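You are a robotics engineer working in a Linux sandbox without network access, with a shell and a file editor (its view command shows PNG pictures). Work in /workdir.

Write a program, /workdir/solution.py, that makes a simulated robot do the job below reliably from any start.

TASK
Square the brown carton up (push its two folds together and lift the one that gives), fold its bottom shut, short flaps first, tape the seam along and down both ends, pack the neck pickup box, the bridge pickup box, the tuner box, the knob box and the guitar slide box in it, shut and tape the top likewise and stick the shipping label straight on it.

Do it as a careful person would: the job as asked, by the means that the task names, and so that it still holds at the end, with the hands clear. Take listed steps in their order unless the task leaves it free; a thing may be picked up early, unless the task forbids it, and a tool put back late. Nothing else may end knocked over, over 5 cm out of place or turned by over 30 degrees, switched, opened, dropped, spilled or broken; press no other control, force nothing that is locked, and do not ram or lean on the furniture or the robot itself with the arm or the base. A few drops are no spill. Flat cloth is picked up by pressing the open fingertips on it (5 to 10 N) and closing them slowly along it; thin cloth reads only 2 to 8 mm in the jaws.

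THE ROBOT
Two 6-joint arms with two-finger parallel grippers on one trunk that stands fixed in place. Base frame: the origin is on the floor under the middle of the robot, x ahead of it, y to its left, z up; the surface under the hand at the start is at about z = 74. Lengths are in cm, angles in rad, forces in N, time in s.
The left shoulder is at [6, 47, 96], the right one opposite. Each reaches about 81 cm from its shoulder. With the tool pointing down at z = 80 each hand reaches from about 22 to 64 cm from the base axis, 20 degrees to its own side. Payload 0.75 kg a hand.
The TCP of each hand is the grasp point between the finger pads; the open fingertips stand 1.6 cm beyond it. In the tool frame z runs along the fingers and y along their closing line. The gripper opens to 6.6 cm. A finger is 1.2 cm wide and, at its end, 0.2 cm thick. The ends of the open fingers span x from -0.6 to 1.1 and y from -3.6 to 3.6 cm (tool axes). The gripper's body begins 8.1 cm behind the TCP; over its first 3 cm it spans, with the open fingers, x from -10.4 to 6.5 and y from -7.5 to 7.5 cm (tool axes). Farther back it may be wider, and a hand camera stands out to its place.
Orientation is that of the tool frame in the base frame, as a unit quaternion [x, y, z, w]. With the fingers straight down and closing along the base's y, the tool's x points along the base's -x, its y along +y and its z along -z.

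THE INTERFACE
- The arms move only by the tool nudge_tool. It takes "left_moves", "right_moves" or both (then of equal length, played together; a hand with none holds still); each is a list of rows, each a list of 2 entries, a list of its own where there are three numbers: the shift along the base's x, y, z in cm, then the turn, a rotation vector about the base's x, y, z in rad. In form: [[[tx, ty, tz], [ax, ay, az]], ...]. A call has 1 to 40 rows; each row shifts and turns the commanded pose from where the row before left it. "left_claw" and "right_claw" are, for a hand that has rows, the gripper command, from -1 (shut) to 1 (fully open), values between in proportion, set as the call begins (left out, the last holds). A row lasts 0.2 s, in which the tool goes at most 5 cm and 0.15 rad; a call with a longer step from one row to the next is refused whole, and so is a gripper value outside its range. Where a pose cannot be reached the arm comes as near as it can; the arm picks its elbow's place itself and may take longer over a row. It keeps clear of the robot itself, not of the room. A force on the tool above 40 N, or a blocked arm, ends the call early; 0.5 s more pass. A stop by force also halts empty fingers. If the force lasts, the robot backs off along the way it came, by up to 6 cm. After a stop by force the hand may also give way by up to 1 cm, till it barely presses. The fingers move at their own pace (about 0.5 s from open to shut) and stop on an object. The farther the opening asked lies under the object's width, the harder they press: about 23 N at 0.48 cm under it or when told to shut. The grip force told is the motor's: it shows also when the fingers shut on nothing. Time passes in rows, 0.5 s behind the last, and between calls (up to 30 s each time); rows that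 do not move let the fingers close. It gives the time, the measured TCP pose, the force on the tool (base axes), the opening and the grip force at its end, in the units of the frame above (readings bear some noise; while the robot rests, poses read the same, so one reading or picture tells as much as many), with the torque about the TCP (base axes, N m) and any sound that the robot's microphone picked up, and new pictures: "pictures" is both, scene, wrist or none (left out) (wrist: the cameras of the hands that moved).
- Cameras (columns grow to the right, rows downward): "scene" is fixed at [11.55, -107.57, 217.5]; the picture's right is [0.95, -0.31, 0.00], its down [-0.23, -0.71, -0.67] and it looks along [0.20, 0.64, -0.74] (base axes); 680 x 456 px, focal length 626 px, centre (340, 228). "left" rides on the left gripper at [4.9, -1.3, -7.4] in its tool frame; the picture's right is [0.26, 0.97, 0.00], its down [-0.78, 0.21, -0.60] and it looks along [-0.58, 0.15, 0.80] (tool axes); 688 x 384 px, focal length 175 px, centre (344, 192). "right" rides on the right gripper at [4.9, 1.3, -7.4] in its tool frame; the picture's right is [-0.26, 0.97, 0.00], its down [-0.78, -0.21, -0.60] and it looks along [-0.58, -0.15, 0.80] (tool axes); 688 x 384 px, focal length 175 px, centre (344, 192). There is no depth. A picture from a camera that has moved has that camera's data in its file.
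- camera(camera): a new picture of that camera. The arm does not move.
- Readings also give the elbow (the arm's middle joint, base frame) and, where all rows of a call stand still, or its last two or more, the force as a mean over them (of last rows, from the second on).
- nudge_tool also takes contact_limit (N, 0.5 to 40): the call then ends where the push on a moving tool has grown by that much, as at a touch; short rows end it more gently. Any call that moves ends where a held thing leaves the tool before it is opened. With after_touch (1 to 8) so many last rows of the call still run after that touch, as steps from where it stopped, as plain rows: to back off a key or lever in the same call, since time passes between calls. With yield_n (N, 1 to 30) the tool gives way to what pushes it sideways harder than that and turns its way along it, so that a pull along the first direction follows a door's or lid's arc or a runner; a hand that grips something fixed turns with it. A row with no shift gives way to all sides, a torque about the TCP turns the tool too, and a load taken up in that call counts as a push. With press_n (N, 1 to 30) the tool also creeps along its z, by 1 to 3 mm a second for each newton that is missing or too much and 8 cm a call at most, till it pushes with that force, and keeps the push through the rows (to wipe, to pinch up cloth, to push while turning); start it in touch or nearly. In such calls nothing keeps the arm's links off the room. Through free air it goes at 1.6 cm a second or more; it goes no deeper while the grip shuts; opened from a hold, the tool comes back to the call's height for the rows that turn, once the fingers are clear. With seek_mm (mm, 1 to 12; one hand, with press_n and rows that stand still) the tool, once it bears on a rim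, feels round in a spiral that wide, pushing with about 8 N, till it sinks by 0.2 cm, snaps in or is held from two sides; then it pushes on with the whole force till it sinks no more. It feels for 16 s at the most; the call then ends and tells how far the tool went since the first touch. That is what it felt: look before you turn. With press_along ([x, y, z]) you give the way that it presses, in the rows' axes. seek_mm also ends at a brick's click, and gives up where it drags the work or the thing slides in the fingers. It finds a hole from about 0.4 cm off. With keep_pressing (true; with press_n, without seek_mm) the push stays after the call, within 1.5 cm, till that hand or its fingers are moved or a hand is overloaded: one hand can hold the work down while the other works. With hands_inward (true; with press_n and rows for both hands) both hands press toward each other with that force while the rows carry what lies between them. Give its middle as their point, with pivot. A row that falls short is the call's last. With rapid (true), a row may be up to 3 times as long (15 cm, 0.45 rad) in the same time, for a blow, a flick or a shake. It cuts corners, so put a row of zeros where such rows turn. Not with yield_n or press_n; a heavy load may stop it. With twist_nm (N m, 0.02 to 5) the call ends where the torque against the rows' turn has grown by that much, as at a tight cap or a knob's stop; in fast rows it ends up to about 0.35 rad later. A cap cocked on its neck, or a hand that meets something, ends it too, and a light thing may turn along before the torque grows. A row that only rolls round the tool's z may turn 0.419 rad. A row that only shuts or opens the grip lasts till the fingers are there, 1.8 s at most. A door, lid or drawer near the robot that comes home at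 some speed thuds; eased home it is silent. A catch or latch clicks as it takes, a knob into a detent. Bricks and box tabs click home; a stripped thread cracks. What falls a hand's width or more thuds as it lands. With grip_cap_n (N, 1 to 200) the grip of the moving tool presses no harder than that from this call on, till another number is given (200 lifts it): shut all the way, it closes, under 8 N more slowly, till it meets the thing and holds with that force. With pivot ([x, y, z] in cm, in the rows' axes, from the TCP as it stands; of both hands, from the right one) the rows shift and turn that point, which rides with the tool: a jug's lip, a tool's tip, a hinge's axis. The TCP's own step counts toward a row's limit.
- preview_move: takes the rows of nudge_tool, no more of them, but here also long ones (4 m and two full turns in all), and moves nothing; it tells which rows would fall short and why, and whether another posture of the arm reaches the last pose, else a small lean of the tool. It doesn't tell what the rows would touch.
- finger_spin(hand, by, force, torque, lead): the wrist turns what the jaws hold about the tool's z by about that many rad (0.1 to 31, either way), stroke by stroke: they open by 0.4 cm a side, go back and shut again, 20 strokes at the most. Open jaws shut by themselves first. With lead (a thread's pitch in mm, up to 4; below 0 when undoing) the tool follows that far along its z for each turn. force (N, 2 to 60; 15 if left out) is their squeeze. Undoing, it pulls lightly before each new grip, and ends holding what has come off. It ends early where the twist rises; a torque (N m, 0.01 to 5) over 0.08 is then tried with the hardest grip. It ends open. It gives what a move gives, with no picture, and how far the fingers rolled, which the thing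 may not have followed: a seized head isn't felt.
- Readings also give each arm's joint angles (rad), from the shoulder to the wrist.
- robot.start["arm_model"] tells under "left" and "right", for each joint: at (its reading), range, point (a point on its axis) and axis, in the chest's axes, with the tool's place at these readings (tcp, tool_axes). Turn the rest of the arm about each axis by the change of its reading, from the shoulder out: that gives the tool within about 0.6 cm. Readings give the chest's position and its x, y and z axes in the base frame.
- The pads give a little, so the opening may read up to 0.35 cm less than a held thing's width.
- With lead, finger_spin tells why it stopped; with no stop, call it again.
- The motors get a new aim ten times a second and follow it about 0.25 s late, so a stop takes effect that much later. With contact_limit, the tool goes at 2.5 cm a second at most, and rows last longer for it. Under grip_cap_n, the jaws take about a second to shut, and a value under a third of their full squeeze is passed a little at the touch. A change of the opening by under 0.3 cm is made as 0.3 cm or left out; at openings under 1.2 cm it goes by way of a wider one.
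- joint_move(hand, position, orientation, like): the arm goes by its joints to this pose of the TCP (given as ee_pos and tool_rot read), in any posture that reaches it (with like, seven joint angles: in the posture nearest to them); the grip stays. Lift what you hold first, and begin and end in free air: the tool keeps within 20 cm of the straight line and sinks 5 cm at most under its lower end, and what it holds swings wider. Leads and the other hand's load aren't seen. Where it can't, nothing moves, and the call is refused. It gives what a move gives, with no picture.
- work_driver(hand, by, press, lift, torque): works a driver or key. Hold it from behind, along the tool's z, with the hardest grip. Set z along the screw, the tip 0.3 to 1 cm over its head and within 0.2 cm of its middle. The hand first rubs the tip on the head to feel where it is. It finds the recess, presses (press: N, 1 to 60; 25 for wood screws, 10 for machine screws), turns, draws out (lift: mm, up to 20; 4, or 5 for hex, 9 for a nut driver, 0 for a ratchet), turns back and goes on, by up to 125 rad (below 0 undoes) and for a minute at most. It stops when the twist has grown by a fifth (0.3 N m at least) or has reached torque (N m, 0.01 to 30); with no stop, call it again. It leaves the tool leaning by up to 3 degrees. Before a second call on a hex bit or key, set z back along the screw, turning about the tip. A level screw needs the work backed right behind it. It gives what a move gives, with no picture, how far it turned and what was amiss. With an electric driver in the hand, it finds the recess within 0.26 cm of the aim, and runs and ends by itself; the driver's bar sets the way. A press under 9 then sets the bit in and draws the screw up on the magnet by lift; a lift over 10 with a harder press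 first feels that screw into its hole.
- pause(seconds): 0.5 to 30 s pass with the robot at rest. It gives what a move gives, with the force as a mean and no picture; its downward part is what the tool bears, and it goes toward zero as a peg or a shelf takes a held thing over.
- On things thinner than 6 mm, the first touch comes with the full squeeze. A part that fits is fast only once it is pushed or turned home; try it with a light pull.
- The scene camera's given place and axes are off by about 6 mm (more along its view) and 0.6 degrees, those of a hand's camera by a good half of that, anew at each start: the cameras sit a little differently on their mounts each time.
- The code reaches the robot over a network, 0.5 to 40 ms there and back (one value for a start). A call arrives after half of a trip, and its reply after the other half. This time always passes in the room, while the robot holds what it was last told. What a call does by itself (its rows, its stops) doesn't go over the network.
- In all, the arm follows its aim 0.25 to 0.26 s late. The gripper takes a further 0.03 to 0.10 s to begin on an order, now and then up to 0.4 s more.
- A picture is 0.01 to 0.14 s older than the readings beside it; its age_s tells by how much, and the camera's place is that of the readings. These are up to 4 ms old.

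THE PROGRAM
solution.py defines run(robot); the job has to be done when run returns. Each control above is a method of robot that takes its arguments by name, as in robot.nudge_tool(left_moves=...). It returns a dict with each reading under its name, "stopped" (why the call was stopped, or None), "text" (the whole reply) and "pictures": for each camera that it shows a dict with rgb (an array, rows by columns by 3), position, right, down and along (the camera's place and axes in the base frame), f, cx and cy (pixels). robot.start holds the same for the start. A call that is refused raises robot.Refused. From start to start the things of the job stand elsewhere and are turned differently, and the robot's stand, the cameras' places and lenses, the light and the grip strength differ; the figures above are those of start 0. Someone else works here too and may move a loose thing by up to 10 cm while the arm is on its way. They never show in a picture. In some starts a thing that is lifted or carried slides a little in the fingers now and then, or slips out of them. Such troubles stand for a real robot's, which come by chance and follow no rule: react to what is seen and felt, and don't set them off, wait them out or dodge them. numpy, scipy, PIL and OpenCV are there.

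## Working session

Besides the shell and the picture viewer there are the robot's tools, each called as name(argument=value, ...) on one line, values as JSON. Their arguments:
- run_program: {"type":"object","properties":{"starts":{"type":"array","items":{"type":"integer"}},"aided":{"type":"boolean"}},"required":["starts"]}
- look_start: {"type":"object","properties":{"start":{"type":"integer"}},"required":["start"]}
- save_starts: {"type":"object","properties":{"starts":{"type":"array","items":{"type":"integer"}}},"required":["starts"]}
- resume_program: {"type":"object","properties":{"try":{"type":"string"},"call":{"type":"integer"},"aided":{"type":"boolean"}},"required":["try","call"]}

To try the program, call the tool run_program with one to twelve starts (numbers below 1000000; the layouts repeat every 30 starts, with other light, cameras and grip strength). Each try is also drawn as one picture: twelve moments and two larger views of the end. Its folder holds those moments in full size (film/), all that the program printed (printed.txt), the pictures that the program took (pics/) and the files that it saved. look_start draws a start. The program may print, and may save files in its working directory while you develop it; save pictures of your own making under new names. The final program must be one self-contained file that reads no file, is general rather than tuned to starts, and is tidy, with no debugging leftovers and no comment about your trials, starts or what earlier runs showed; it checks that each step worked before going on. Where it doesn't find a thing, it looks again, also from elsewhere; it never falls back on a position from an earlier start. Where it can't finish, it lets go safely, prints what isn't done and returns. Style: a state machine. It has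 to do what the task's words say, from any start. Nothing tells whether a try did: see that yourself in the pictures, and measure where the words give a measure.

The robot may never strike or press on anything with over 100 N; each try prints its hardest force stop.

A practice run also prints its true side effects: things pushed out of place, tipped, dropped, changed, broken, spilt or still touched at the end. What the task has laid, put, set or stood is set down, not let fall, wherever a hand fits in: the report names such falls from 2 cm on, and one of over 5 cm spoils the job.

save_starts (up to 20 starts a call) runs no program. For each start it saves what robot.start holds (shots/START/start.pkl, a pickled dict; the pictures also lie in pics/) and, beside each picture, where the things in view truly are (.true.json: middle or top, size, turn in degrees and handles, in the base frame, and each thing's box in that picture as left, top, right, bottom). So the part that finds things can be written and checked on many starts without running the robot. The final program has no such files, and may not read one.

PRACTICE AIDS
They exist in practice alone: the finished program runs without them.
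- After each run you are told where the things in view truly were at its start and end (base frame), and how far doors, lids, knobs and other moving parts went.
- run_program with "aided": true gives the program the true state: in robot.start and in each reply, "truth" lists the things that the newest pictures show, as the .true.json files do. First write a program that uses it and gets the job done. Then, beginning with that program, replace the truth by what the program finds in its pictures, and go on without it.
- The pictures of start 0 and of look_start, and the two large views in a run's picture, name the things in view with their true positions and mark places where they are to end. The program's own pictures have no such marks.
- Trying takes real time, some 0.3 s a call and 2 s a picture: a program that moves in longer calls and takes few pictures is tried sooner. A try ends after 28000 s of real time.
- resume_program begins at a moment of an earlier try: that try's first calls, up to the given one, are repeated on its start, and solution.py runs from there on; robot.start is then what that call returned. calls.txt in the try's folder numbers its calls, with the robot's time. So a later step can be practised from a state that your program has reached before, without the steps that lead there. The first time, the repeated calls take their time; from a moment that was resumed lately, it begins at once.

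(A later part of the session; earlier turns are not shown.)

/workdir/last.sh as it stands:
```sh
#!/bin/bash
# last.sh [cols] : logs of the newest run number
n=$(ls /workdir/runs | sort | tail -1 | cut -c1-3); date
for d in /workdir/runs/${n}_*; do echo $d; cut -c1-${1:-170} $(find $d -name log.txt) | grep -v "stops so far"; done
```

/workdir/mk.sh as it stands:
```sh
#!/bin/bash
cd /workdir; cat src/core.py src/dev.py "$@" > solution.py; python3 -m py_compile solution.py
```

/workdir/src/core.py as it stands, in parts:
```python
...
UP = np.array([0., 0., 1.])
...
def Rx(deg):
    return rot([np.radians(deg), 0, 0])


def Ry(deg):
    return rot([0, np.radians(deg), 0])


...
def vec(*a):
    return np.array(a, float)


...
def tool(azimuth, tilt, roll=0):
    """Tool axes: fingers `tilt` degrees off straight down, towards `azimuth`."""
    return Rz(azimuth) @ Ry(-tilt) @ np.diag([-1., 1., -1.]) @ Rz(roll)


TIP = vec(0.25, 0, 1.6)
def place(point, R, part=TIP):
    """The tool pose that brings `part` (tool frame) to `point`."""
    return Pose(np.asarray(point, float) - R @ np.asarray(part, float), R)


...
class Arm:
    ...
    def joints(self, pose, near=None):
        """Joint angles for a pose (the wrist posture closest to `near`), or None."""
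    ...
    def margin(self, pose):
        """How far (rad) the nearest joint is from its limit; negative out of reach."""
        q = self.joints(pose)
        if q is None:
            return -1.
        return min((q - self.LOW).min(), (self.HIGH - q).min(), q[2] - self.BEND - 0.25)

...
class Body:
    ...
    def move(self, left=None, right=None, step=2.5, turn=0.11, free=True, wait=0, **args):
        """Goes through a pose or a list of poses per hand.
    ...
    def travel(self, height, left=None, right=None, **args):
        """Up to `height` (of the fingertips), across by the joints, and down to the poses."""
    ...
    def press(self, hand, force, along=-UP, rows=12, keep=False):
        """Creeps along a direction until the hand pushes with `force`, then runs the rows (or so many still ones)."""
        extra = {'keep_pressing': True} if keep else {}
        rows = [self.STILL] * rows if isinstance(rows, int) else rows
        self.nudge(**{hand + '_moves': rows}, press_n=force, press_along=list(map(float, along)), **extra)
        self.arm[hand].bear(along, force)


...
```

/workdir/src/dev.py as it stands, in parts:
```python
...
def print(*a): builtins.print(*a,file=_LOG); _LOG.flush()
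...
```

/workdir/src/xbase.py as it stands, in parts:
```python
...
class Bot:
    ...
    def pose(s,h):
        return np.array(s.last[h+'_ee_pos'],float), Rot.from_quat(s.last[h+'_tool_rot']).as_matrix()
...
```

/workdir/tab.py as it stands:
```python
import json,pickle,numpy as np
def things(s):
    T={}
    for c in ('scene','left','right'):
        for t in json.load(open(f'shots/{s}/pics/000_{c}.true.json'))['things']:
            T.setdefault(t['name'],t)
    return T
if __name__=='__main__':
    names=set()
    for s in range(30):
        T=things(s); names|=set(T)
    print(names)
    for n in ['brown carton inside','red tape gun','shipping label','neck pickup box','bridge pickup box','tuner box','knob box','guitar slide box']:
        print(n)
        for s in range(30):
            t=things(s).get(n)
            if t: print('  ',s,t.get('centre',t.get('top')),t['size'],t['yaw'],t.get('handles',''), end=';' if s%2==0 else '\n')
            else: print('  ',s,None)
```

run_program(starts=[7])

```text
start 7: the program crashed; ended at 39 s after 23 calls; force stops 0; side effects: ship carton left is still touched; picture: runs/047_start7/film.png
truly, at the start (base frame, cm): neck pickup box middle [34.3, 33.8, 75.8], turned -113.0 degrees; brown carton inside top [44.3, 14.0, 82.3], turned -90.0 degrees; bridge pickup box middle [49.5, 39.4, 75.8], turned 130.0 degrees; tuner box middle [37.9, 51.3, 75.7], turned 65.0 degrees; knob box middle [52.6, 52.6, 75.3], turned -135.0 degrees; guitar slide box middle [56.0, -43.1, 75.5], turned 74.0 degrees; shipping label middle [59.3, 38.0, 81.5], turned -90.0 degrees; brown carton back bottom flap middle [39.7, -2.0, 75.1], turned to 0.0 degrees (shut 90.0, open 0.0); brown carton right bottom flap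 middle [40.1, -5.0, 74.5], turned to -0.0 degrees (shut 90.0, open 0.0); brown carton front bottom flap middle [39.7, 14.0, 74.2], turned to 0.0 degrees (shut 90.0, open 0.0); brown carton left bottom flap middle [40.1, 17.0, 74.8], turned to 0.0 degrees (shut 90.0, open 0.0); brown carton back wall middle [48.8, -2.0, 75.1], turned to 178.0 degrees (shut 90.0, open 0.0); brown carton right wall middle [48.8, -5.0, 74.5], turned to 2.0 degrees (shut 90.0, open 0.0); brown carton left wall middle [48.8, 17.0, 74.8], turned to 2.0 degrees (shut 90.0, open 0.0); brown carton back top flap middle [57.9, -2.0, 75.1], turned to 0.0 degrees (shut 90.0, open 0.0); brown carton right top flap middle [57.5, -5.0, 74.5], turned to -0.0 degrees (shut 90.0, open 0.0)
truly, at the end (base frame, cm): neck pickup box middle [34.3, 33.8, 75.8], turned -113.0 degrees; brown carton inside top [44.6, 13.8, 82.3], turned -90.0 degrees; bridge pickup box middle [49.5, 39.4, 75.8], turned 130.0 degrees; tuner box middle [37.9, 51.3, 75.7], turned 65.0 degrees; knob box middle [52.6, 52.6, 75.3], turned -135.0 degrees; guitar slide box middle [56.0, -43.1, 75.5], turned 74.0 degrees; shipping label middle [59.3, 38.0, 81.5], turned -90.0 degrees; brown carton left wall middle [49.0, 16.9, 74.8], turned to 2.0 degrees (shut 90.0, open 0.0); brown carton right bottom flap middle [40.4, -5.2, 74.4], turned to -0.0 degrees (shut 90.0, open 0.0); brown carton back bottom flap middle [40.0, -2.2, 75.1], turned to 0.4 degrees (shut 90.0, open 0.0); brown carton left bottom flap middle [40.3, 16.8, 74.8], turned to 0.0 degrees (shut 90.0, open 0.0); brown carton right wall middle [49.2, -5.2, 74.5], turned to 2.0 degrees (shut 90.0, open 0.0); brown carton back wall middle [49.1, -2.1, 75.1], turned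 to 178.0 degrees (shut 90.0, open 0.0); brown carton front bottom flap middle [39.9, 13.8, 74.2], turned to 0.1 degrees (shut 90.0, open 0.0); brown carton left top flap middle [57.8, 16.9, 74.8], turned to 0.0 degrees (shut 90.0, open 0.0); brown carton right top flap middle [57.9, -5.1, 74.5], turned to -0.0 degrees (shut 90.0, open 0.0)
truly, parts that move: brown carton back bottom flap turns from 90 (shut) to 0 (open) degrees: 0 at the start, 0 to 0.4 on the way, 0.4 at the end; brown carton right bottom flap turns from 90 (shut) to 0 (open) degrees: -0 at the start, -0 to -0 on the way, -0 at the end; brown carton front bottom flap turns from 90 (shut) to 0 (open) degrees: 0 at the start, 0 to 0.1 on the way, 0.1 at the end; brown carton left bottom flap turns from 90 (shut) to 0 (open) degrees: 0 at the start, 0 to 0 on the way, 0 at the end; brown carton back wall turns from 90 (shut) to 0 (open) degrees: 178 at the start, 178 to 178 on the way, 178 at the end; brown carton right wall turns from 90 (shut) to 0 (open) degrees: 2 at the start, 2 to 2 on the way, 2 at the end; brown carton left wall turns from 90 (shut) to 0 (open) degrees: 2 at the start, 2 to 2 on the way, 2 at the end; brown carton back top flap turns from 90 (shut) to 0 (open) degrees: 0 at the start, 0 to 0 on the way, 0 at the end
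Traceback (most recent call last):
  File "solution.py", line 516, in run
    b.move(right=place(vec(43,-7,76.6)-t*2,R))
    ~~~~~~^^^^^^^^^^^^^^^^^^^^^^^^^^^^^^^^^^^^
  File "solution.py", line 246, in move
    raise Failed(self.reply['stopped'] or 'a pose is out of reach')
<run_path>.Failed: a pose is out of reach
```

```bash
cd /workdir; ./last.sh
```

```text
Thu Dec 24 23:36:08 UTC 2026
/workdir/runs/047_start7
0 0 n [0. 0. 1.] z 75.27 moved 0.28 F [-6.9 -8.7 13.1] [-11.3  -1.1   9.3]
10 0 n [0.17 0.   0.98] z 75.51 moved 0.09 F [-0.6 -0.3  6.4] [-6.2  6.3  9.7]
20 0 n [0.34 0.   0.94] z 75.69 moved 0.36 F [-2.9 -2.6 10.5] [-5.2  2.3  4.7]
28 0 n [0.47 0.   0.88] z 75.86 moved 0.75 F [-4.4 -3.9 11.7] [-6.3  2.5 10.3]
35 0 n [0.57 0.   0.82] z 75.93 moved 0.45 F [-6.1 -6.1 11.3] [-7.7  1.1 11.5]
  TXT ["right hand out of reach, approached as far as the arm can: row 1 (row 1: the arm can't take that pose from this posture; short by 0.7 cm and 0.017 rad)"]
```

```bash
cd /workdir; cat > src/r2.py <<'E'
class Job(Truth,Squaring,Turning,Body): pass
def run(robot):
    b=Job(robot)
    b.travel(86,left=place((47,19,77),tool(-35,5,0)),right=place((43,-8,78),tool(45,0,0)),left_claw=-1,right_claw=-1)
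    b.press('left',18,keep=True)
    t=vec(.73,-.68,0)
    for lx,ly in [(40,0),(45,0),(20,6),(20,12),(20,20),(20,-6),(20,-12),(20,-20),(0,8),(0,16),(0,25),(0,35),(0,-10),(0,-25),(-10,0),(-20,0),(-30,0)]:
        def score(az):
            T=place(vec(43,-7,77)-t*2,tool(az,0,0)@Ry(-lx)@Rx(ly)); m=b.right.margin(T)
            return -9 if m<0 else min(m,.35)+min(b.right.joints(T)[4],.6)-.03*np.abs(b.right.joints(T)-b.right.q).sum()
        az=max(range(-180,180,10),key=score)
        R=tool(az,0,0)@Ry(-lx)@Rx(ly)
        b.travel(78,right=place(vec(43,-7,76.6)-t*2,R))
        b.press('right',8,rows=9)
        p=b.right.pose(TIP); f=b.right.force
        b.press('right',8,rows=[[list(t*.5),[0,0,0]]]*8)
        d=b.right.pose(TIP)-p
        print(lx,ly,'n',R.T@-UP,'z %.2f'%p[2],'moved %.2f'%(d@t),'F',f,b.right.force)
        b.move(right=b.right.goal+UP*2)
E
./mk.sh src/square.py src/truth.py src/roll.py src/r2.py; python3 mock.py 7 r
```

```text
mock: fast joint right ['travel:274', 'move:242'] [ 35. -15.  92.] [ 0.84  0.33  1.6  -0.01  1.23  0.83]
mock ok 70 calls 135 s
```

```bash
cd /workdir && ls && cat src/r2.py && cat last.sh && wc -l src/*.py
```

```text
__pycache__
c.py
cat2.py
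geo.py
last.sh
log.txt
mk.sh
mock.py
mont.py
pics
runs
shots
solution.py
src
start0
tab.py
top.py
util.py
class Job(Truth,Squaring,Turning,Body): pass
def run(robot):
    b=Job(robot)
    b.travel(86,left=place((47,19,77),tool(-35,5,0)),right=place((43,-8,78),tool(45,0,0)),left_claw=-1,right_claw=-1)
    b.press('left',18,keep=True)
    t=vec(.73,-.68,0)
    for lx,ly in [(40,0),(45,0),(20,6),(20,12),(20,20),(20,-6),(20,-12),(20,-20),(0,8),(0,16),(0,25),(0,35),(0,-10),(0,-25),(-10,0),(-20,0),(-30,0)]:
        def score(az):
            T=place(vec(43,-7,77)-t*2,tool(az,0,0)@Ry(-lx)@Rx(ly)); m=b.right.margin(T)
            return -9 if m<0 else min(m,.35)+min(b.right.joints(T)[4],.6)-.03*np.abs(b.right.joints(T)-b.right.q).sum()
        az=max(range(-180,180,10),key=score)
        R=tool(az,0,0)@Ry(-lx)@Rx(ly)
        b.travel(78,right=place(vec(43,-7,76.6)-t*2,R))
        b.press('right',8,rows=9)
        p=b.right.pose(TIP); f=b.right.force
        b.press('right',8,rows=[[list(t*.5),[0,0,0]]]*8)
        d=b.right.pose(TIP)-p
        print(lx,ly,'n',R.T@-UP,'z %.2f'%p[2],'moved %.2f'%(d@t),'F',f,b.right.force)
        b.move(right=b.right.goal+UP*2)
#!/bin/bash
# last.sh [cols] : logs of the newest run number
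n=$(ls /workdir/runs | sort | tail -1 | cut -c1-3); date
for d in /workdir/runs/${n}_*; do echo $d; cut -c1-${1:-170} $(find $d -name log.txt) | grep -v "stops so far"; done
  293 src/core.py
   44 src/dev.py
   26 src/e1.py
   23 src/e10.py
   10 src/e11.py
   36 src/e12.py
   32 src/e13.py
   36 src/e14.py
   21 src/e15.py
   19 src/e16.py
   22 src/e2.py
   19 src/e3.py
   14 src/e4.py
   21 src/e5.py
   15 src/e6.py
   24 src/e7.py
   12 src/e8.py
   10 src/e9.py
    6 src/gunx.py
    7 src/r1.py
   19 src/r2.py
   47 src/roll.py
   76 src/square.py
   47 src/truth.py
  100 src/xbase.py
   35 src/xkin.py
 1014 total
```

```bash
cd /workdir && cat src/core.py
```

```text
import numpy as np
import cv2
from scipy.optimize import least_squares
from scipy.spatial.transform import Rotation

HANDS = ('left', 'right')
UP = np.array([0., 0., 1.])
TABLE = 74.0


# ---------------------------------------------------------------- geometry

def rot(v):
    return Rotation.from_rotvec(v).as_matrix()


def rotvec(R):
    return Rotation.from_matrix(R).as_rotvec()


def Rx(deg):
    return rot([np.radians(deg), 0, 0])


def Ry(deg):
    return rot([0, np.radians(deg), 0])


def Rz(deg):
    return rot([0, 0, np.radians(deg)])


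def vec(*a):
    return np.array(a, float)


def unit(v):
    return np.asarray(v, float) / np.linalg.norm(v)


def heading(v):
    return np.degrees(np.arctan2(v[1], v[0]))


def wrap(deg, period=360):
    return (deg + period / 2) % period - period / 2


class Pose:
    """A rigid frame: a point p and the axes R."""

    def __init__(self, p=(0, 0, 0), R=np.eye(3)):
        self.p, self.R = np.array(p, float), np.array(R, float)

    def __matmul__(self, other):
        return Pose(self.p + self.R @ other.p, self.R @ other.R)

    def __call__(self, *x):
        return np.asarray(x[0] if len(x) == 1 else x, float) @ self.R.T + self.p

    def __add__(self, shift):
        return Pose(self.p + shift, self.R)

    def __sub__(self, shift):
        return Pose(self.p - shift, self.R)

    def inv(self):
        return Pose(-self.R.T @ self.p, self.R.T)

    def local(self, x):
        return (np.asarray(x, float) - self.p) @ self.R

    def toward(self, other, t):
        return Pose(self.p + t * (other.p - self.p), rot(t * rotvec(other.R @ self.R.T)) @ self.R)

    def gap(self, other):
        """Distance in cm and angle in rad to another pose."""
        return np.linalg.norm(other.p - self.p), np.linalg.norm(rotvec(other.R @ self.R.T))

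    @property
    def yaw(self):
        return heading(self.R[:, 0])


def tool(azimuth, tilt, roll=0):
    """Tool axes: fingers `tilt` degrees off straight down, towards `azimuth`."""
    return Rz(azimuth) @ Ry(-tilt) @ np.diag([-1., 1., -1.]) @ Rz(roll)


TIP = vec(0.25, 0, 1.6)


def place(point, R, part=TIP):
    """The tool pose that brings `part` (tool frame) to `point`."""
    return Pose(np.asarray(point, float) - R @ np.asarray(part, float), R)


# ---------------------------------------------------------------- the arms

class Arm:
    """Kinematics of one arm, and the play that friction leaves in its joints."""
    UPPER, FORE, HAND, BEND = 30.59, 30.0, 19.98, 0.1965
    LOW = vec(-3.054, -1.815, 0.035, -3.054, -1.83, -3.054)
    HIGH = vec(3.054, 1.2217, 3.106, 3.054, 2.199, 3.054)

    def __init__(self, name):
        self.name = name
        self.shoulder = vec(6, 47 if name == 'left' else -47, 96)
        self.signs = vec(-1, 1, 1, -1, 1, -1) if name == 'left' else np.ones(6)
        self.q = self.sent = self.pose = self.goal = None

    def read(self, reply):
        self.pose = Pose(reply[self.name + '_ee_pos'],
                         Rotation.from_quat(reply[self.name + '_tool_rot']).as_matrix())
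        told = np.delete(reply[self.name + '_joint angles'], 2) * self.signs
        q = self.joints(self.pose, told)
        self.q = told if q is None else q
        self.width = reply[self.name + '_grip_width']
        self.force = np.array(reply[self.name + '_wrist_force'])

    def forward(self, q):
        a, b, base = q[1] + self.BEND, q[1] + q[2], rot([0, 0, q[0]])
        wrist = self.shoulder + base @ (self.UPPER * vec(np.sin(a), 0, np.cos(a))
                                        + self.FORE * vec(np.sin(b), 0, np.cos(b)))
        R = base @ rot([0, b, 0]) @ rot([0, 0, q[3]]) @ rot([0, q[4], 0]) @ rot([0, 0, q[5]])
        return Pose(wrist + self.HAND * R[:, 2], R)

    def joints(self, pose, near=None):
        """Joint angles for a pose (the wrist posture closest to `near`), or None."""
        w = pose.p - self.HAND * pose.R[:, 2] - self.shoulder
        c = (w @ w - self.UPPER ** 2 - self.FORE ** 2) / (2 * self.UPPER * self.FORE)
        if abs(c) > 1:
            return None
        yaw, e = np.arctan2(w[1], w[0]), np.arccos(c)
        a = np.arctan2(np.hypot(w[0], w[1]), w[2]) - np.arctan2(self.FORE * np.sin(e), self.UPPER + self.FORE * c)
        M = (rot([0, 0, yaw]) @ rot([0, a + e, 0])).T @ pose.R
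        q = vec(yaw, a - self.BEND, e + self.BEND, np.arctan2(M[1, 2], M[0, 2]),
                np.arccos(np.clip(M[2, 2], -1, 1)), np.arctan2(M[2, 1], -M[2, 0]))
        if near is None:
            return q
        flipped = q * [1, 1, 1, 1, -1, 1] + [0, 0, 0, np.pi, 0, np.pi]
        both = [near + wrap(x - near, 2 * np.pi) for x in (q, flipped)]
        return min(both, key=lambda x: np.abs(x - near).sum())

    def margin(self, pose):
        """How far (rad) the nearest joint is from its limit; negative out of reach."""
        q = self.joints(pose)
        if q is None:
            return -1.
        return min((q - self.LOW).min(), (self.HIGH - q).min(), q[2] - self.BEND - 0.25)

    def play(self, q):
        """Per joint: the sag under gravity and half the width of the friction band."""
        a = np.sin(q[1] + self.BEND)
        return vec(0, 22 * a - 6, 4, 0, 2, 0) * 1e-3, vec(3, 7 + 9.5 * abs(a), 7, 3, 3, 3) * 1e-3

    def rows(self, poses):
        """Rows that lead the tool through `poses`, each joint led past its friction."""
        sag, band = self.play(self.q)
        q = anchor = self.joints(self.goal, self.q)
        side = np.clip((self.sent + sag - q) / band, -1, 1)
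        last, rows = self.forward(self.sent), []
        for pose in poses:
            q = self.joints(pose, q)
            if q is None:
                raise Failed('the %s hand cannot reach %s' % (self.name, pose.p.round()))
            moved = np.abs(q - anchor) > 0.002
            side = np.where(moved, np.sign(q - anchor), side)
            anchor = np.where(moved, q, anchor)
            sag, band = self.play(q)
            self.sent = q - sag + side * band
            aim = self.forward(self.sent)
            rows.append([(aim.p - last.p).tolist(), rotvec(aim.R @ last.R.T).tolist()])
            last = aim
        self.goal, self.side = poses[-1], side
        return rows

    def relearn(self, before):
        """After a free move: explain the pose reached by the friction band alone."""
        sag, band = self.play(self.q)
        slid = (self.q - before) * self.side > 0.004
        inside = np.clip((self.sent + sag - self.q) / band, -0.8, 0.8)
        self.sent = self.q - sag + band * np.where(slid, self.side, inside)
        self.goal = self.pose

    def bear(self, along, force):
        """After a press: the command lies beyond the friction band, in the pressing direction."""
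        sag, band = self.play(self.q)
        J = np.array([self.forward(self.q + 1e-3 * e).p - self.forward(self.q).p for e in np.eye(6)]) * 10
        torque = J @ unit(along) * force
        self.side = np.clip(torque / 0.5, -1, 1)
        self.sent, self.goal = self.q - sag + band * self.side, self.pose

    def reset(self):
        self.sent, self.goal, self.side = self.q.copy(), self.pose, np.zeros(6)


class Failed(Exception):
    """A step did not work."""


class Body:
    """Both arms, moved by target poses."""
    STILL = [[0, 0, 0], [0, 0, 0]]

    def __init__(self, robot):
        self.robot = robot
        self.arm = {h: Arm(h) for h in HANDS}
        self.left, self.right = self.arm['left'], self.arm['right']
        self.take(robot.start)
        for arm in self.arm.values():
            arm.reset()

    def take(self, reply):
        self.reply = reply
        for arm in self.arm.values():
            arm.read(reply)
        return reply

    def nudge(self, **args):
        return self.take(self.robot.nudge_tool(**args))

    def move(self, left=None, right=None, step=2.5, turn=0.11, free=True, wait=0, **args):
        """Goes through a pose or a list of poses per hand.

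        With `free` false the hand may bear on something, and what it falls short is kept as a push.
        """
        paths = {h: p if isinstance(p, list) else [p] for h, p in zip(HANDS, (left, right)) if p is not None}
        legs = max(map(len, paths.values()))
        paths = {h: [self.arm[h].goal] + p + p[-1:] * (legs - len(p)) for h, p in paths.items()}
        dense = {h: [] for h in paths}
        for i in range(legs):
            gaps = [p[i].gap(p[i + 1]) for p in paths.values()]
            n = int(np.ceil(max(max(d / step, a / turn, 1e-6) for d, a in gaps)))
            for h, p in paths.items():
                dense[h] += [p[i].toward(p[i + 1], (k + 1) / n) for k in range(n)]
        for h in dense:
            dense[h] += dense[h][-1:] * wait
        total = len(dense[h])
        for i in range(0, total, 40):
            before = {h: self.arm[h].q for h in dense}
            self.nudge(**{h + '_moves': self.arm[h].rows(p[i:i + 40]) for h, p in dense.items()}, **args)
            if self.reply['stopped'] or 'out of reach' in self.reply['text']:
                for h in dense:
                    self.arm[h].reset()
                raise Failed(self.reply['stopped'] or 'a pose is out of reach')
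        if free:
            for h in dense:
                self.arm[h].relearn(before[h])

    def reach(self, left=None, right=None, tolerance=0.2, tries=3, **args):
        """A free move, corrected until the hands are within `tolerance` of their last poses."""
        self.move(left, right, **args)
        ends = {h: p[-1] if isinstance(p, list) else p for h, p in zip(HANDS, (left, right)) if p is not None}
        for _ in range(tries):
            off = {h: p for h, p in ends.items() if np.any(np.array(self.arm[h].pose.gap(p)) > [tolerance, 0.025])}
            if not off:
                break
            self.move(**off)

    def travel(self, height, left=None, right=None, **args):
        """Up to `height` (of the fingertips), across by the joints, and down to the poses."""
        paths = {}
        for h, end in zip(HANDS, (left, right)):
            if end is None:
                continue
            arm = self.arm[h]
            a, b = (p + UP * max(0, height - p(TIP)[2]) for p in (arm.goal, end))
            qa, qb = arm.joints(a, arm.q), arm.joints(b)
            if qa is None or qb is None:
                raise Failed('the %s hand cannot reach %s' % (h, end.p.round()))
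            across = [arm.forward(qa + (qb - qa) * t) for t in np.linspace(0, 1, 7)]
            paths[h] = [p + UP * max(0, height - p(TIP)[2]) for p in across] + [end]
        self.move(step=4, turn=0.13, **paths, **args)

    def grip(self, wait=4, **claws):
        """Sets the openings (cm; 0 shuts) of the named hands, which stay where they are."""
        args = {k: claws.pop(k) for k in list(claws) if k not in HANDS}
        for h, width in claws.items():
            args[h + '_claw'] = claw(width)
            args[h + '_moves'] = [self.STILL] * wait
        self.nudge(**args)

    def press(self, hand, force, along=-UP, rows=12, keep=False):
        """Creeps along a direction until the hand pushes with `force`, then runs the rows (or so many still ones)."""
        extra = {'keep_pressing': True} if keep else {}
        rows = [self.STILL] * rows if isinstance(rows, int) else rows
        self.nudge(**{hand + '_moves': rows}, press_n=force, press_along=list(map(float, along)), **extra)
        self.arm[hand].bear(along, force)


def claw(width):
    return float(np.clip(width / 3.3 - 1, -1, 1))
```

run_program(starts=[7], aided=true)

```text
start 7: the program ran to its end; ended at 138 s after 70 calls; force stops 0; side effects: ship carton left is still touched; picture: runs/048_start7/film.png
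truly, at the start (base frame, cm): neck pickup box middle [34.3, 33.8, 75.8], turned -113.0 degrees; brown carton inside top [44.3, 14.0, 82.3], turned -90.0 degrees; bridge pickup box middle [49.5, 39.4, 75.8], turned 130.0 degrees; tuner box middle [37.9, 51.3, 75.7], turned 65.0 degrees; knob box middle [52.6, 52.6, 75.3], turned -135.0 degrees; guitar slide box middle [56.0, -43.1, 75.5], turned 74.0 degrees; shipping label middle [59.3, 38.0, 81.5], turned -90.0 degrees; brown carton back bottom flap middle [39.7, -2.0, 75.1], turned to 0.0 degrees (shut 90.0, open 0.0); brown carton right bottom flap middle [40.1, -5.0, 74.5], turned to -0.0 degrees (shut 90.0, open 0.0); brown carton front bottom flap middle [39.7, 14.0, 74.2], turned to 0.0 degrees (shut 90.0, open 0.0); brown carton left bottom flap middle [40.1, 17.0, 74.8], turned to 0.0 degrees (shut 90.0, open 0.0); brown carton back wall middle [48.8, -2.0, 75.1], turned to 178.0 degrees (shut 90.0, open 0.0); brown carton right wall middle [48.8, -5.0, 74.5], turned to 2.0 degrees (shut 90.0, open 0.0); brown carton left wall middle [48.8, 17.0, 74.8], turned to 2.0 degrees (shut 90.0, open 0.0); brown carton back top flap middle [57.9, -2.0, 75.1], turned to 0.0 degrees (shut 90.0, open 0.0); brown carton right top flap middle [57.5, -5.0, 74.5], turned to -0.0 degrees (shut 90.0, open 0.0)
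truly, at the end (base frame, cm): neck pickup box middle [34.3, 33.8, 75.8], turned -113.0 degrees; brown carton inside top [44.9, 13.7, 82.3], turned -89.0 degrees; bridge pickup box middle [49.5, 39.4, 75.8], turned 130.0 degrees; tuner box middle [37.9, 51.3, 75.7], turned 65.0 degrees; knob box middle [52.6, 52.6, 75.3], turned -135.0 degrees; guitar slide box middle [56.0, -43.1, 75.5], turned 74.0 degrees; shipping label middle [59.3, 38.0, 81.5], turned -90.0 degrees; brown carton left wall middle [49.3, 16.7, 74.8], turned to 2.0 degrees (shut 90.0, open 0.0); brown carton right bottom flap middle [40.9, -5.4, 74.4], turned to -0.0 degrees (shut 90.0, open 0.0); brown carton right wall middle [49.6, -5.3, 74.5], turned to 2.0 degrees (shut 90.0, open 0.0); brown carton left bottom flap middle [40.6, 16.6, 74.8], turned to 0.0 degrees (shut 90.0, open 0.0); brown carton back bottom flap middle [40.4, -2.4, 75.1], turned to 0.4 degrees (shut 90.0, open 0.0); brown carton back wall middle [49.6, -2.3, 75.1], turned to 178.0 degrees (shut 90.0, open 0.0); brown carton front bottom flap middle [40.2, 13.6, 74.2], turned to 0.2 degrees (shut 90.0, open 0.0); brown carton left top flap middle [58.1, 16.8, 74.8], turned to 0.0 degrees (shut 90.0, open 0.0); brown carton back top flap middle [58.7, -2.1, 75.1], turned to 0.0 degrees (shut 90.0, open 0.0)
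truly, parts that move: brown carton back bottom flap turns from 90 (shut) to 0 (open) degrees: 0 at the start, 0 to 0.4 on the way, 0.4 at the end; brown carton right bottom flap turns from 90 (shut) to 0 (open) degrees: -0 at the start, -0 to -0 on the way, -0 at the end; brown carton front bottom flap turns from 90 (shut) to 0 (open) degrees: 0 at the start, 0 to 0.2 on the way, 0.2 at the end; brown carton left bottom flap turns from 90 (shut) to 0 (open) degrees: 0 at the start, 0 to 0 on the way, 0 at the end; brown carton back wall turns from 90 (shut) to 0 (open) degrees: 178 at the start, 178 to 178 on the way, 178 at the end; brown carton right wall turns from 90 (shut) to 0 (open) degrees: 2 at the start, 2 to 2 on the way, 2 at the end; brown carton left wall turns from 90 (shut) to 0 (open) degrees: 2 at the start, 2 to 2 on the way, 2 at the end; brown carton back top flap turns from 90 (shut) to 0 (open) degrees: 0 at the start, 0 to 0 on the way, 0 at the end
```

```bash
cd /workdir && cat src/square.py src/roll.py src/truth.py src/dev.py src/gunx.py src/r1.py mk.sh
```

```text
# ---------------------------------------------------------------- the job

LONG, WIDE, DEEP, FLAP = 22.6, 16.6, 10.1, 8.0
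LOWER = vec(0.25, -3.3, 1.6)
REST = {'left': place((36, 36, 102), tool(-25, 10, 0)), 'right': place((36, -32, 102), tool(25, 10, 0))}
GRIP = place((-4.6, -1.76, -.9), tool(0, 35, 0), (0, 0, 0))
PARK = Pose((52, -64, 76.9), Rz(-50))
BENCH = Pose((50.5, 2, TABLE), Rz(-90))


class Squaring:
    def floor(self, hand, part=TIP):
        """Touches what lies under a fingertip; gives the height at which it is felt."""
        self.press(hand, 5)
        return self.arm[hand].pose(part)[2] - TABLE

    def take_gun(self):
        hold = self.see_gun() @ GRIP
        self.travel(90, right=hold + UP * 5, right_claw=claw(5.4))
        self.reach(right=hold, step=1)
        self.grip(right=0, wait=6); sh(self,'right','gun')
        self.move(right=hold + UP * 10)

    def lay_gun(self, spot):
        hold = spot @ GRIP
        self.travel(84, right=hold + UP * 1.5)
        self.press('right', 5); sh(self,'right','lay')
        self.grip(right=5.4)
        self.move(right=hold + UP * 10)

    def carry_flat(self):
        middle = Pose((8, 0, 0))
        now, want = self.see_flat() @ middle, BENCH @ middle
        left = lambda u, w: place((u, 0, w), tool(25, 8, 0))
        right = lambda u, w: place((u, 0, w), tool(155, 18, 100))
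        self.travel(86, left=now @ left(-20.6, 1.5), right=now @ right(21, 1.5), left_claw=-1, right_claw=-1)
        wl, wr = self.floor('left') + .1, self.floor('right') + .3; print('floors', wl, wr)
        self.move(left=now @ left(-20.6, wl), right=now @ right(21, wr))
        left, right = left(-18.3, wl), right(17.6, wr)
        self.move(left=now @ left, right=now @ right, step=.6, free=False); sh(self,'left',F=now); sh(self,'right',F=now)
        half = Pose((now.p[0], (now.p[1] + want.p[1]) / 2, TABLE), now.R)
        path = [half] + [half.toward(want, t) for t in (.25, .5, .75, 1)]
        self.move(left=[p @ left for p in path], right=[p @ right for p in path], step=.9, free=False); sh(self,'left',F=want); sh(self,'right',F=want)
        self.move(left=want @ (left + (-2.5, 0, 1)), right=want @ (right + (3, 0, 1)))
        P = self.see_flat(); print('carry', want.p - now.p, now.yaw, 'left over', P(middle.p) - want.p, P.yaw)

    def open_tube(self):
        P = self.see_flat()
        U, V, Y = P.R[:, 0], P.R[:, 1], P.yaw + 90
        lift = tool(Y + 70, 20, 105)
        pin = lambda v, w: place(P(2.3, v, w), tool(Y, 54, 90))
        self.travel(84, left=pin(-9, 2.8), right=place(P(28.5, -3, 1.5), lift, LOWER), left_claw=-1, right_claw=1)
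        low, floor = self.floor('left') - 1.15, self.floor('right', LOWER); print('floors', low, floor)
        self.move(left=[pin(-9, low + 3), pin(-14.2, low + 3)], right=place(P(28.5, -3, floor + .3), lift, LOWER))
        self.reach(left=pin(-14.2, low + .5), tolerance=.15)
        self.move(left=pin(-12.3, low + .45), step=.5)
        self.move(left=[pin(-11.7, low + .15), pin(-11.2, low - .2)], step=.2, free=False)
        self.press('left', 12, keep=True, rows=8); sh(self,'left','pin',F=P)
        P = self.see_flat()

        def arc(a):
            t = min(1, a / 45)
            R = tool(Y + 70, np.interp(a, (0, 30, 90, 150), (20, 50, 50, 32)), 105)
            return place(P(vec(11, -3, floor) + Ry(-a) @ vec(15.5 - 2 * t, 0, -.15 * t)), R, LOWER)
        self.move(right=arc(0) + UP * .2 - U * .3, step=.5, free=False)
        self.move(right=[arc(a) for a in (5, 10, 15, 20, 30, 45)], step=.7, free=False); ang(self,'45'); assert self.see_tube()[1]>25
        angle = 45
        for _ in range(5):
            self.move(right=[arc(a) for a in np.linspace(angle, 136, 8)], step=1.3, free=False, wait=15); ang(self,'top')
            self.move(right=[arc(a) for a in np.linspace(136, 68, 8)], step=.9, free=False); ang(self,'rest')
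            if self.see_tube()[1] > 88:
                break
            angle = 68
        self.move(right=self.right.goal + U * 4, left=[self.left.goal + UP, self.left.goal + UP * 6 - V * 3]); ang(self,'free')


SIDE = {'left': 1, 'right': -1}


def level(K):
    """The level frame at the carton's middle whose y runs along its length, to the left."""
    u = K.R[:, 0]
    return Pose(K.p, Rz(wrap(heading(u) + 90, 180)))


def clasp(hand, out=0., lean=22, around=4):
    """The pose of a hand whose fingertips bear on an end wall, in the level frame."""
    s = SIDE[hand]
    z = -Ry(around) @ vec(-np.sin(np.radians(lean)), s * np.cos(np.radians(lean)), 0)
    x = unit(z * z[1] * s - vec(0, s, 0))
    return place((0, s * (LONG / 2 + out), 0), np.column_stack([x, np.cross(z, x), z]), (.85, 0, 1.6))


class Turning:
    def roll(self, to, height, spot):
        F = level(self.see_box())
        give = vec(1.3, 0, 0)
        both = lambda *frames, out=-1.7: {h: [f @ (clasp(h, out) + spot) - give for f in frames] for h in HANDS}
        self.travel(97, **{h: p[0] for h, p in both(F, out=3).items()}, left_claw=claw(3.6), right_claw=claw(3.6))
        self.reach(**both(F, out=1))
        self.move(**both(F), step=.6, free=False); sh(self,'left',F=F); sh(self,'right',F=F); self.see_box()
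        high = TABLE + 17.5
        end = Pose((*to.p[:2], TABLE + height), to.R @ Ry(90))
        a, b = F + UP * (high - F.p[2]), end + UP * (high - end.p[2])
        self.move(**both(a), step=1.2, free=False); assert self.see_box().p[2] > high - 3
        self.move(**both(*[a.toward(b, t) for t in np.linspace(0, 1, 10)[1:]]), step=1.5, turn=.08, free=False); self.see_box()
        self.move(**both(end), step=.6, free=False); self.see_box()
        self.move(**both(end, out=3), step=.8); self.see_box()

    def fold_short(self):
        F = level(self.see_box())

        def arc(hand, a, r=5.8):
            s = SIDE[hand]
            R = tool(-90 * s, np.interp(a, (0, 90, 130), (35, 20, 14)), 180)
            return F @ place(vec(0, s * 11.15, 4.7) + Rx(s * a) @ vec(0, s * .15, r), R)
        both = lambda angles: {h: [arc(h, a) for a in angles] for h in HANDS}
        self.travel(F.p[2] + 12, **{h: arc(h, -25) for h in HANDS}, left_claw=-1, right_claw=-1)
        self.move(**both(np.linspace(-25, 90, 9)), step=.7, free=False); self.see_box()
        self.move(**both(np.linspace(90, 125, 5)), step=.7, free=False, wait=10); self.see_box()
        self.move(**both(np.linspace(125, 30, 9)), step=.7, free=False); self.see_box()
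def things(b,*cams):
    T={}
    for c in cams or ('scene',):
        T.update({t['name']:t for t in look(b,c)['truth']})
    return T
def wall(b):
    """true frame of the front wall: u, v (toward the top), w (into the carton)"""
    for cam in ('scene','left','right'):
        T=things(b,cam)
        g=lambda n:T.get('brown carton '+n)
        if 'brown carton' in T and T['brown carton']['tilt']<5:
            c=T['brown carton']; return Pose(vec(c['centre'][0],c['centre'][1],74),Rz(c['yaw'])),T
        if g('inside'):
            i=g('inside'); R=Rz(i['yaw'])
            return Pose(vec(i['top'][0],i['top'][1],74)+R@vec(0,4.5,0),R),T
PARTS={'front bottom flap':((0,-5.05,-8.15),(-1,0,0)),'front top flap':((0,5.05,-8.15),(1,0,0)),'back bottom flap':((0,-5.05,8.15),(1,0,0)),'back top flap':((0,5.05,8.15),(-1,0,0)),
 'right bottom flap':((11.15,-4.7,0),(0,0,-1)),'right top flap':((11.15,4.7,0),(0,0,1)),'left bottom flap':((-11.15,-4.7,0),(0,0,1)),'left top flap':((-11.15,4.7,0),(0,0,-1)),
 'right wall':((11.15,0,0),(0,-1,0)),'left wall':((-11.15,0,0),(0,-1,0)),'back wall':((0,0,8.15),(0,-1,0))}
def boxpose(T):
    A=[];B=[];a=[];bb=[]
    for n,(p,ax) in PARTS.items():
        t=T.get('brown carton '+n)
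        if t: A.append(p);B.append(t['centre' if 'wall' in n else 'pivot']);a.append(ax);bb.append(t['axis'])
    A,B,a,bb=(np.array(x,float) for x in (A,B,a,bb))
    R=Rotation.align_vectors(np.vstack([B-B.mean(0),bb*8]),np.vstack([A-A.mean(0),a*8]))[0].as_matrix()
    return Pose(B.mean(0)-R@A.mean(0),R)
class Truth:
    def see_flat(b): return wall(b)[0]
    def see_tube(b):
        P,T=wall(b)
        for n in ('right wall','left wall'):
            if 'brown carton '+n in T: return P,T['brown carton '+n]['now']
        return P,180-T['brown carton back wall']['now']
    def see_gun(b):
        for cam in ('scene','right','left'):
            t=things(b,cam).get('red tape gun')
            if t: return Pose(t['centre'],Rz(t['yaw']))
        return b.peek_gun()
    def peek_gun(b):
        b.travel(95,right=place((42,-30,95),tool(0,25,0)))
        t=things(b,'right','scene')['red tape gun']; return Pose(t['centre'],Rz(t['yaw']))
    def see_box(b):
        T=things(b,'scene'); 
        if sum('brown carton '+n in T for n in PARTS)<3: T.update(things(b,'left','right'))
        K=boxpose(T)
        print('BOX t',b.reply['time_s'],K.p,'u',K.R[:,0],'v',K.R[:,1],' '.join(''.join(w[0] for w in n.split()[2:])+'=%.0f'%t['now'] for n,t in sorted(T.items()) if 'now' in t and abs(t['now'])>1.5))
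        return K

import builtins,pickle,json
np.set_printoptions(precision=2, suppress=True, linewidth=170)
_LOG=open('log.txt','w')
def print(*a): builtins.print(*a,file=_LOG); _LOG.flush()
_take=Body.take
TRUTH={}
def take(s,o):
    _take(s,o)
    for t in o.get('truth',[]) or []: TRUTH[t['name']]=t
    if o.get('stopped'): print('STOP',o['stopped'][:90])
    extra=[l for l in o.get('text','').split('\n') if l and not l.startswith(('left_','right_','time_s','chest','left joints','right joints','truth','stopped','picture','stops so'))]
    if extra and o is not s.robot.start: print('  TXT',str(extra)[:400])
    return o
Body.take=take
def sh(b,h,tag='',part=TIP,F=None):
    a=b.arm[h]; p=a.pose(part)
    print(tag,h[0],'tip',(p if F is None else F.local(p)).round(2),'F',a.force.round(),'w',a.width)
def cart(b,tag=''):
    T={t['name']:t for t in b.reply['truth']}
    s=' '.join(''.join(w[0] for w in n.split()[2:])+'=%.0f'%t['now'] for n,t in sorted(T.items()) if 'now' in t)
    c=T.get('brown carton'); i=T.get('brown carton inside')
    print(tag,'t',b.reply['time_s'],s,(c['centre'],c['yaw'],c['tilt']) if c else '', (i['top'],i['yaw']) if i else '')
def look(b,*cams):
    for c in cams:
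        o=b.robot.camera(camera=c)
        for t in o.get('truth',[]) or []: TRUTH[t['name']]=t
    return o
CAMS={'left':(vec(4.9,-1.3,-7.4),np.array([[.26,.97,0],[-.78,.21,-.6],[-.58,.15,.8]])),'right':(vec(4.9,1.3,-7.4),np.array([[-.26,.97,0],[-.78,-.21,-.6],[-.58,-.15,.8]]))}
def aim(h,tgt,dist,R,px=(344,120)):
    c,A=CAMS[h]; d=unit(A.T@vec((px[0]-344)/175,(px[1]-192)/175,1))
    return place(tgt,R,c+dist*d)
def where(b):
    """true frame of the front wall (lying carton)"""
    o=look(b,'scene'); T={t['name']:t for t in o['truth']}
    if 'brown carton' in T:
        c=T['brown carton']; return Pose(vec(c['centre'][0],c['centre'][1],74),Rz(c['yaw']))
    i=T['brown carton inside']; R=Rz(i['yaw'])
    return Pose(vec(i['top'][0],i['top'][1],74)+R@vec(0,4.5,0),R)
def ang(b,tag=''):
    o=look(b,'scene'); T={t['name']:t for t in o['truth']}
    s=' '.join(''.join(w[0] for w in n.split()[2:])+'=%.0f'%t['now'] for n,t in sorted(T.items()) if 'now' in t and abs(t['now'])>1.5)
    c=T.get('brown carton')
    print(tag,'t',b.reply['time_s'],s,(c['centre'],c['yaw'],c['tilt']) if c else '')
def gunpose(roller,lean,az=0):
    R=Rz(az)@Ry(-lean)@np.array([[0,1,0],[0,0,-1],[-1,0,0.]])
    return place(roller,R,(14.1,-5,0))
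GRIP=place((-4.6,-1.76,-.9),tool(0,35,0),(0,0,0))
def tr(b,tag=''):
    print(tag,[(t['name'],t.get('centre'),t.get('size') if 'gun' not in t['name'] else '',t.get('foot_top_z'),t.get('handles')) for t in b.reply['truth'] if 'tape' in t['name']])
class Job(Truth,Squaring,Body): pass
def run(robot):
    b=Job(robot)
    try:
        b.take_gun(); b.lay_gun(PARK)
        b.carry_flat(); b.open_tube(); b.see_box()
    except (Failed,AssertionError) as e: print('FAILED',repr(e)); ang(b)
#!/bin/bash
cd /workdir; cat src/core.py src/dev.py "$@" > solution.py; python3 -m py_compile solution.py
```

```bash
cd /workdir && ./last.sh; cut -c1-170 runs/047_start7/*/log.txt runs/047_start7/log.txt 2>/dev/null | head -40; ls runs | tail -12
```

```text
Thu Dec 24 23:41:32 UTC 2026
/workdir/runs/048_start7
40 0 n [0.64 0.   0.77] z 75.64 moved 0.99 F [-12.1 -10.2  11.3] [-12.9  -1.1  11.1]
45 0 n [0.71 0.   0.71] z 75.67 moved 3.06 F [-4.4 -3.9 11.2] [-6.4 -2.9 11.6]
20 6 n [0.34 0.1  0.93] z 75.48 moved 0.87 F [-8.5 -9.2 12.8] [-13.2  -2.2   8.5]
20 12 n [0.34 0.2  0.92] z 75.50 moved 0.94 F [-9.4 -9.5 13. ] [-12.   -2.2   9.4]
20 20 n [0.34 0.32 0.88] z 75.50 moved 0.92 F [-7.  -8.3 12.9] [-12.8  -3.2   9. ]
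20 -6 n [ 0.34 -0.1   0.93] z 75.48 moved 0.40 F [-3.7 -4.8 13.3] [-14.3  -3.    9.7]
20 -12 n [ 0.34 -0.2   0.92] z 75.50 moved 0.41 F [-1.2 -4.3 14. ] [-11.5  -1.3  11.5]
20 -20 n [ 0.34 -0.32  0.88] z 75.55 moved 0.62 F [-6.  -6.1 13.6] [-12.4  -1.9   9.7]
0 8 n [0.   0.14 0.99] z 75.31 moved 0.11 F [-1.4 -0.8 13.9] [-7.5  4.5 10.6]
0 16 n [0.   0.28 0.96] z 75.42 moved 0.10 F [-2.1 -1.4 12.6] [-4.8  6.  12.4]
0 25 n [0.   0.42 0.91] z 75.35 moved 0.28 F [-4.5 -1.8 13.1] [-4.8  8.3  8.6]
0 35 n [0.   0.57 0.82] z 75.24 moved 0.42 F [-6.6 -9.8 10.8] [-5.3  8.5  9.1]
0 -10 n [ 0.   -0.17  0.98] z 75.30 moved 0.67 F [-2.6 -3.7 14.4] [-13.   -3.4   9.9]
0 -25 n [ 0.   -0.42  0.91] z 75.31 moved 1.14 F [-8.  -9.2 14.3] [-11.6  -2.7   9.2]
-10 0 n [-0.17  0.    0.98] z 75.33 moved 0.44 F [-1.7 -1.7 13.4] [-14.2  -4.6  11.6]
-20 0 n [-0.34  0.    0.94] z 75.45 moved 0.65 F [-5.7 -6.9 12.5] [-9.7  0.3 10.4]
-30 0 n [-0.5   0.    0.87] z 75.49 moved 0.80 F [-3.9 -6.3 11.3] [-13.6  -2.5  10.2]
0 0 n [0. 0. 1.] z 75.27 moved 0.28 F [-6.9 -8.7 13.1] [-11.3  -1.1   9.3]
10 0 n [0.17 0.   0.98] z 75.51 moved 0.09 F [-0.6 -0.3  6.4] [-6.2  6.3  9.7]
20 0 n [0.34 0.   0.94] z 75.69 moved 0.36 F [-2.9 -2.6 10.5] [-5.2  2.3  4.7]
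28 0 n [0.47 0.   0.88] z 75.86 moved 0.75 F [-4.4 -3.9 11.7] [-6.3  2.5 10.3]
35 0 n [0.57 0.   0.82] z 75.93 moved 0.45 F [-6.1 -6.1 11.3] [-7.7  1.1 11.5]
  TXT ["right hand out of reach, approached as far as the arm can: row 1 (row 1: the arm can't take that pose from this posture; short by 0.7 cm and 0.017 rad)"]
037_start7
038_start7
039_start7
040_start7
041_start7
042_start7
043_start7
044_start7
045_start7
046_start7
047_start7
048_start7
```

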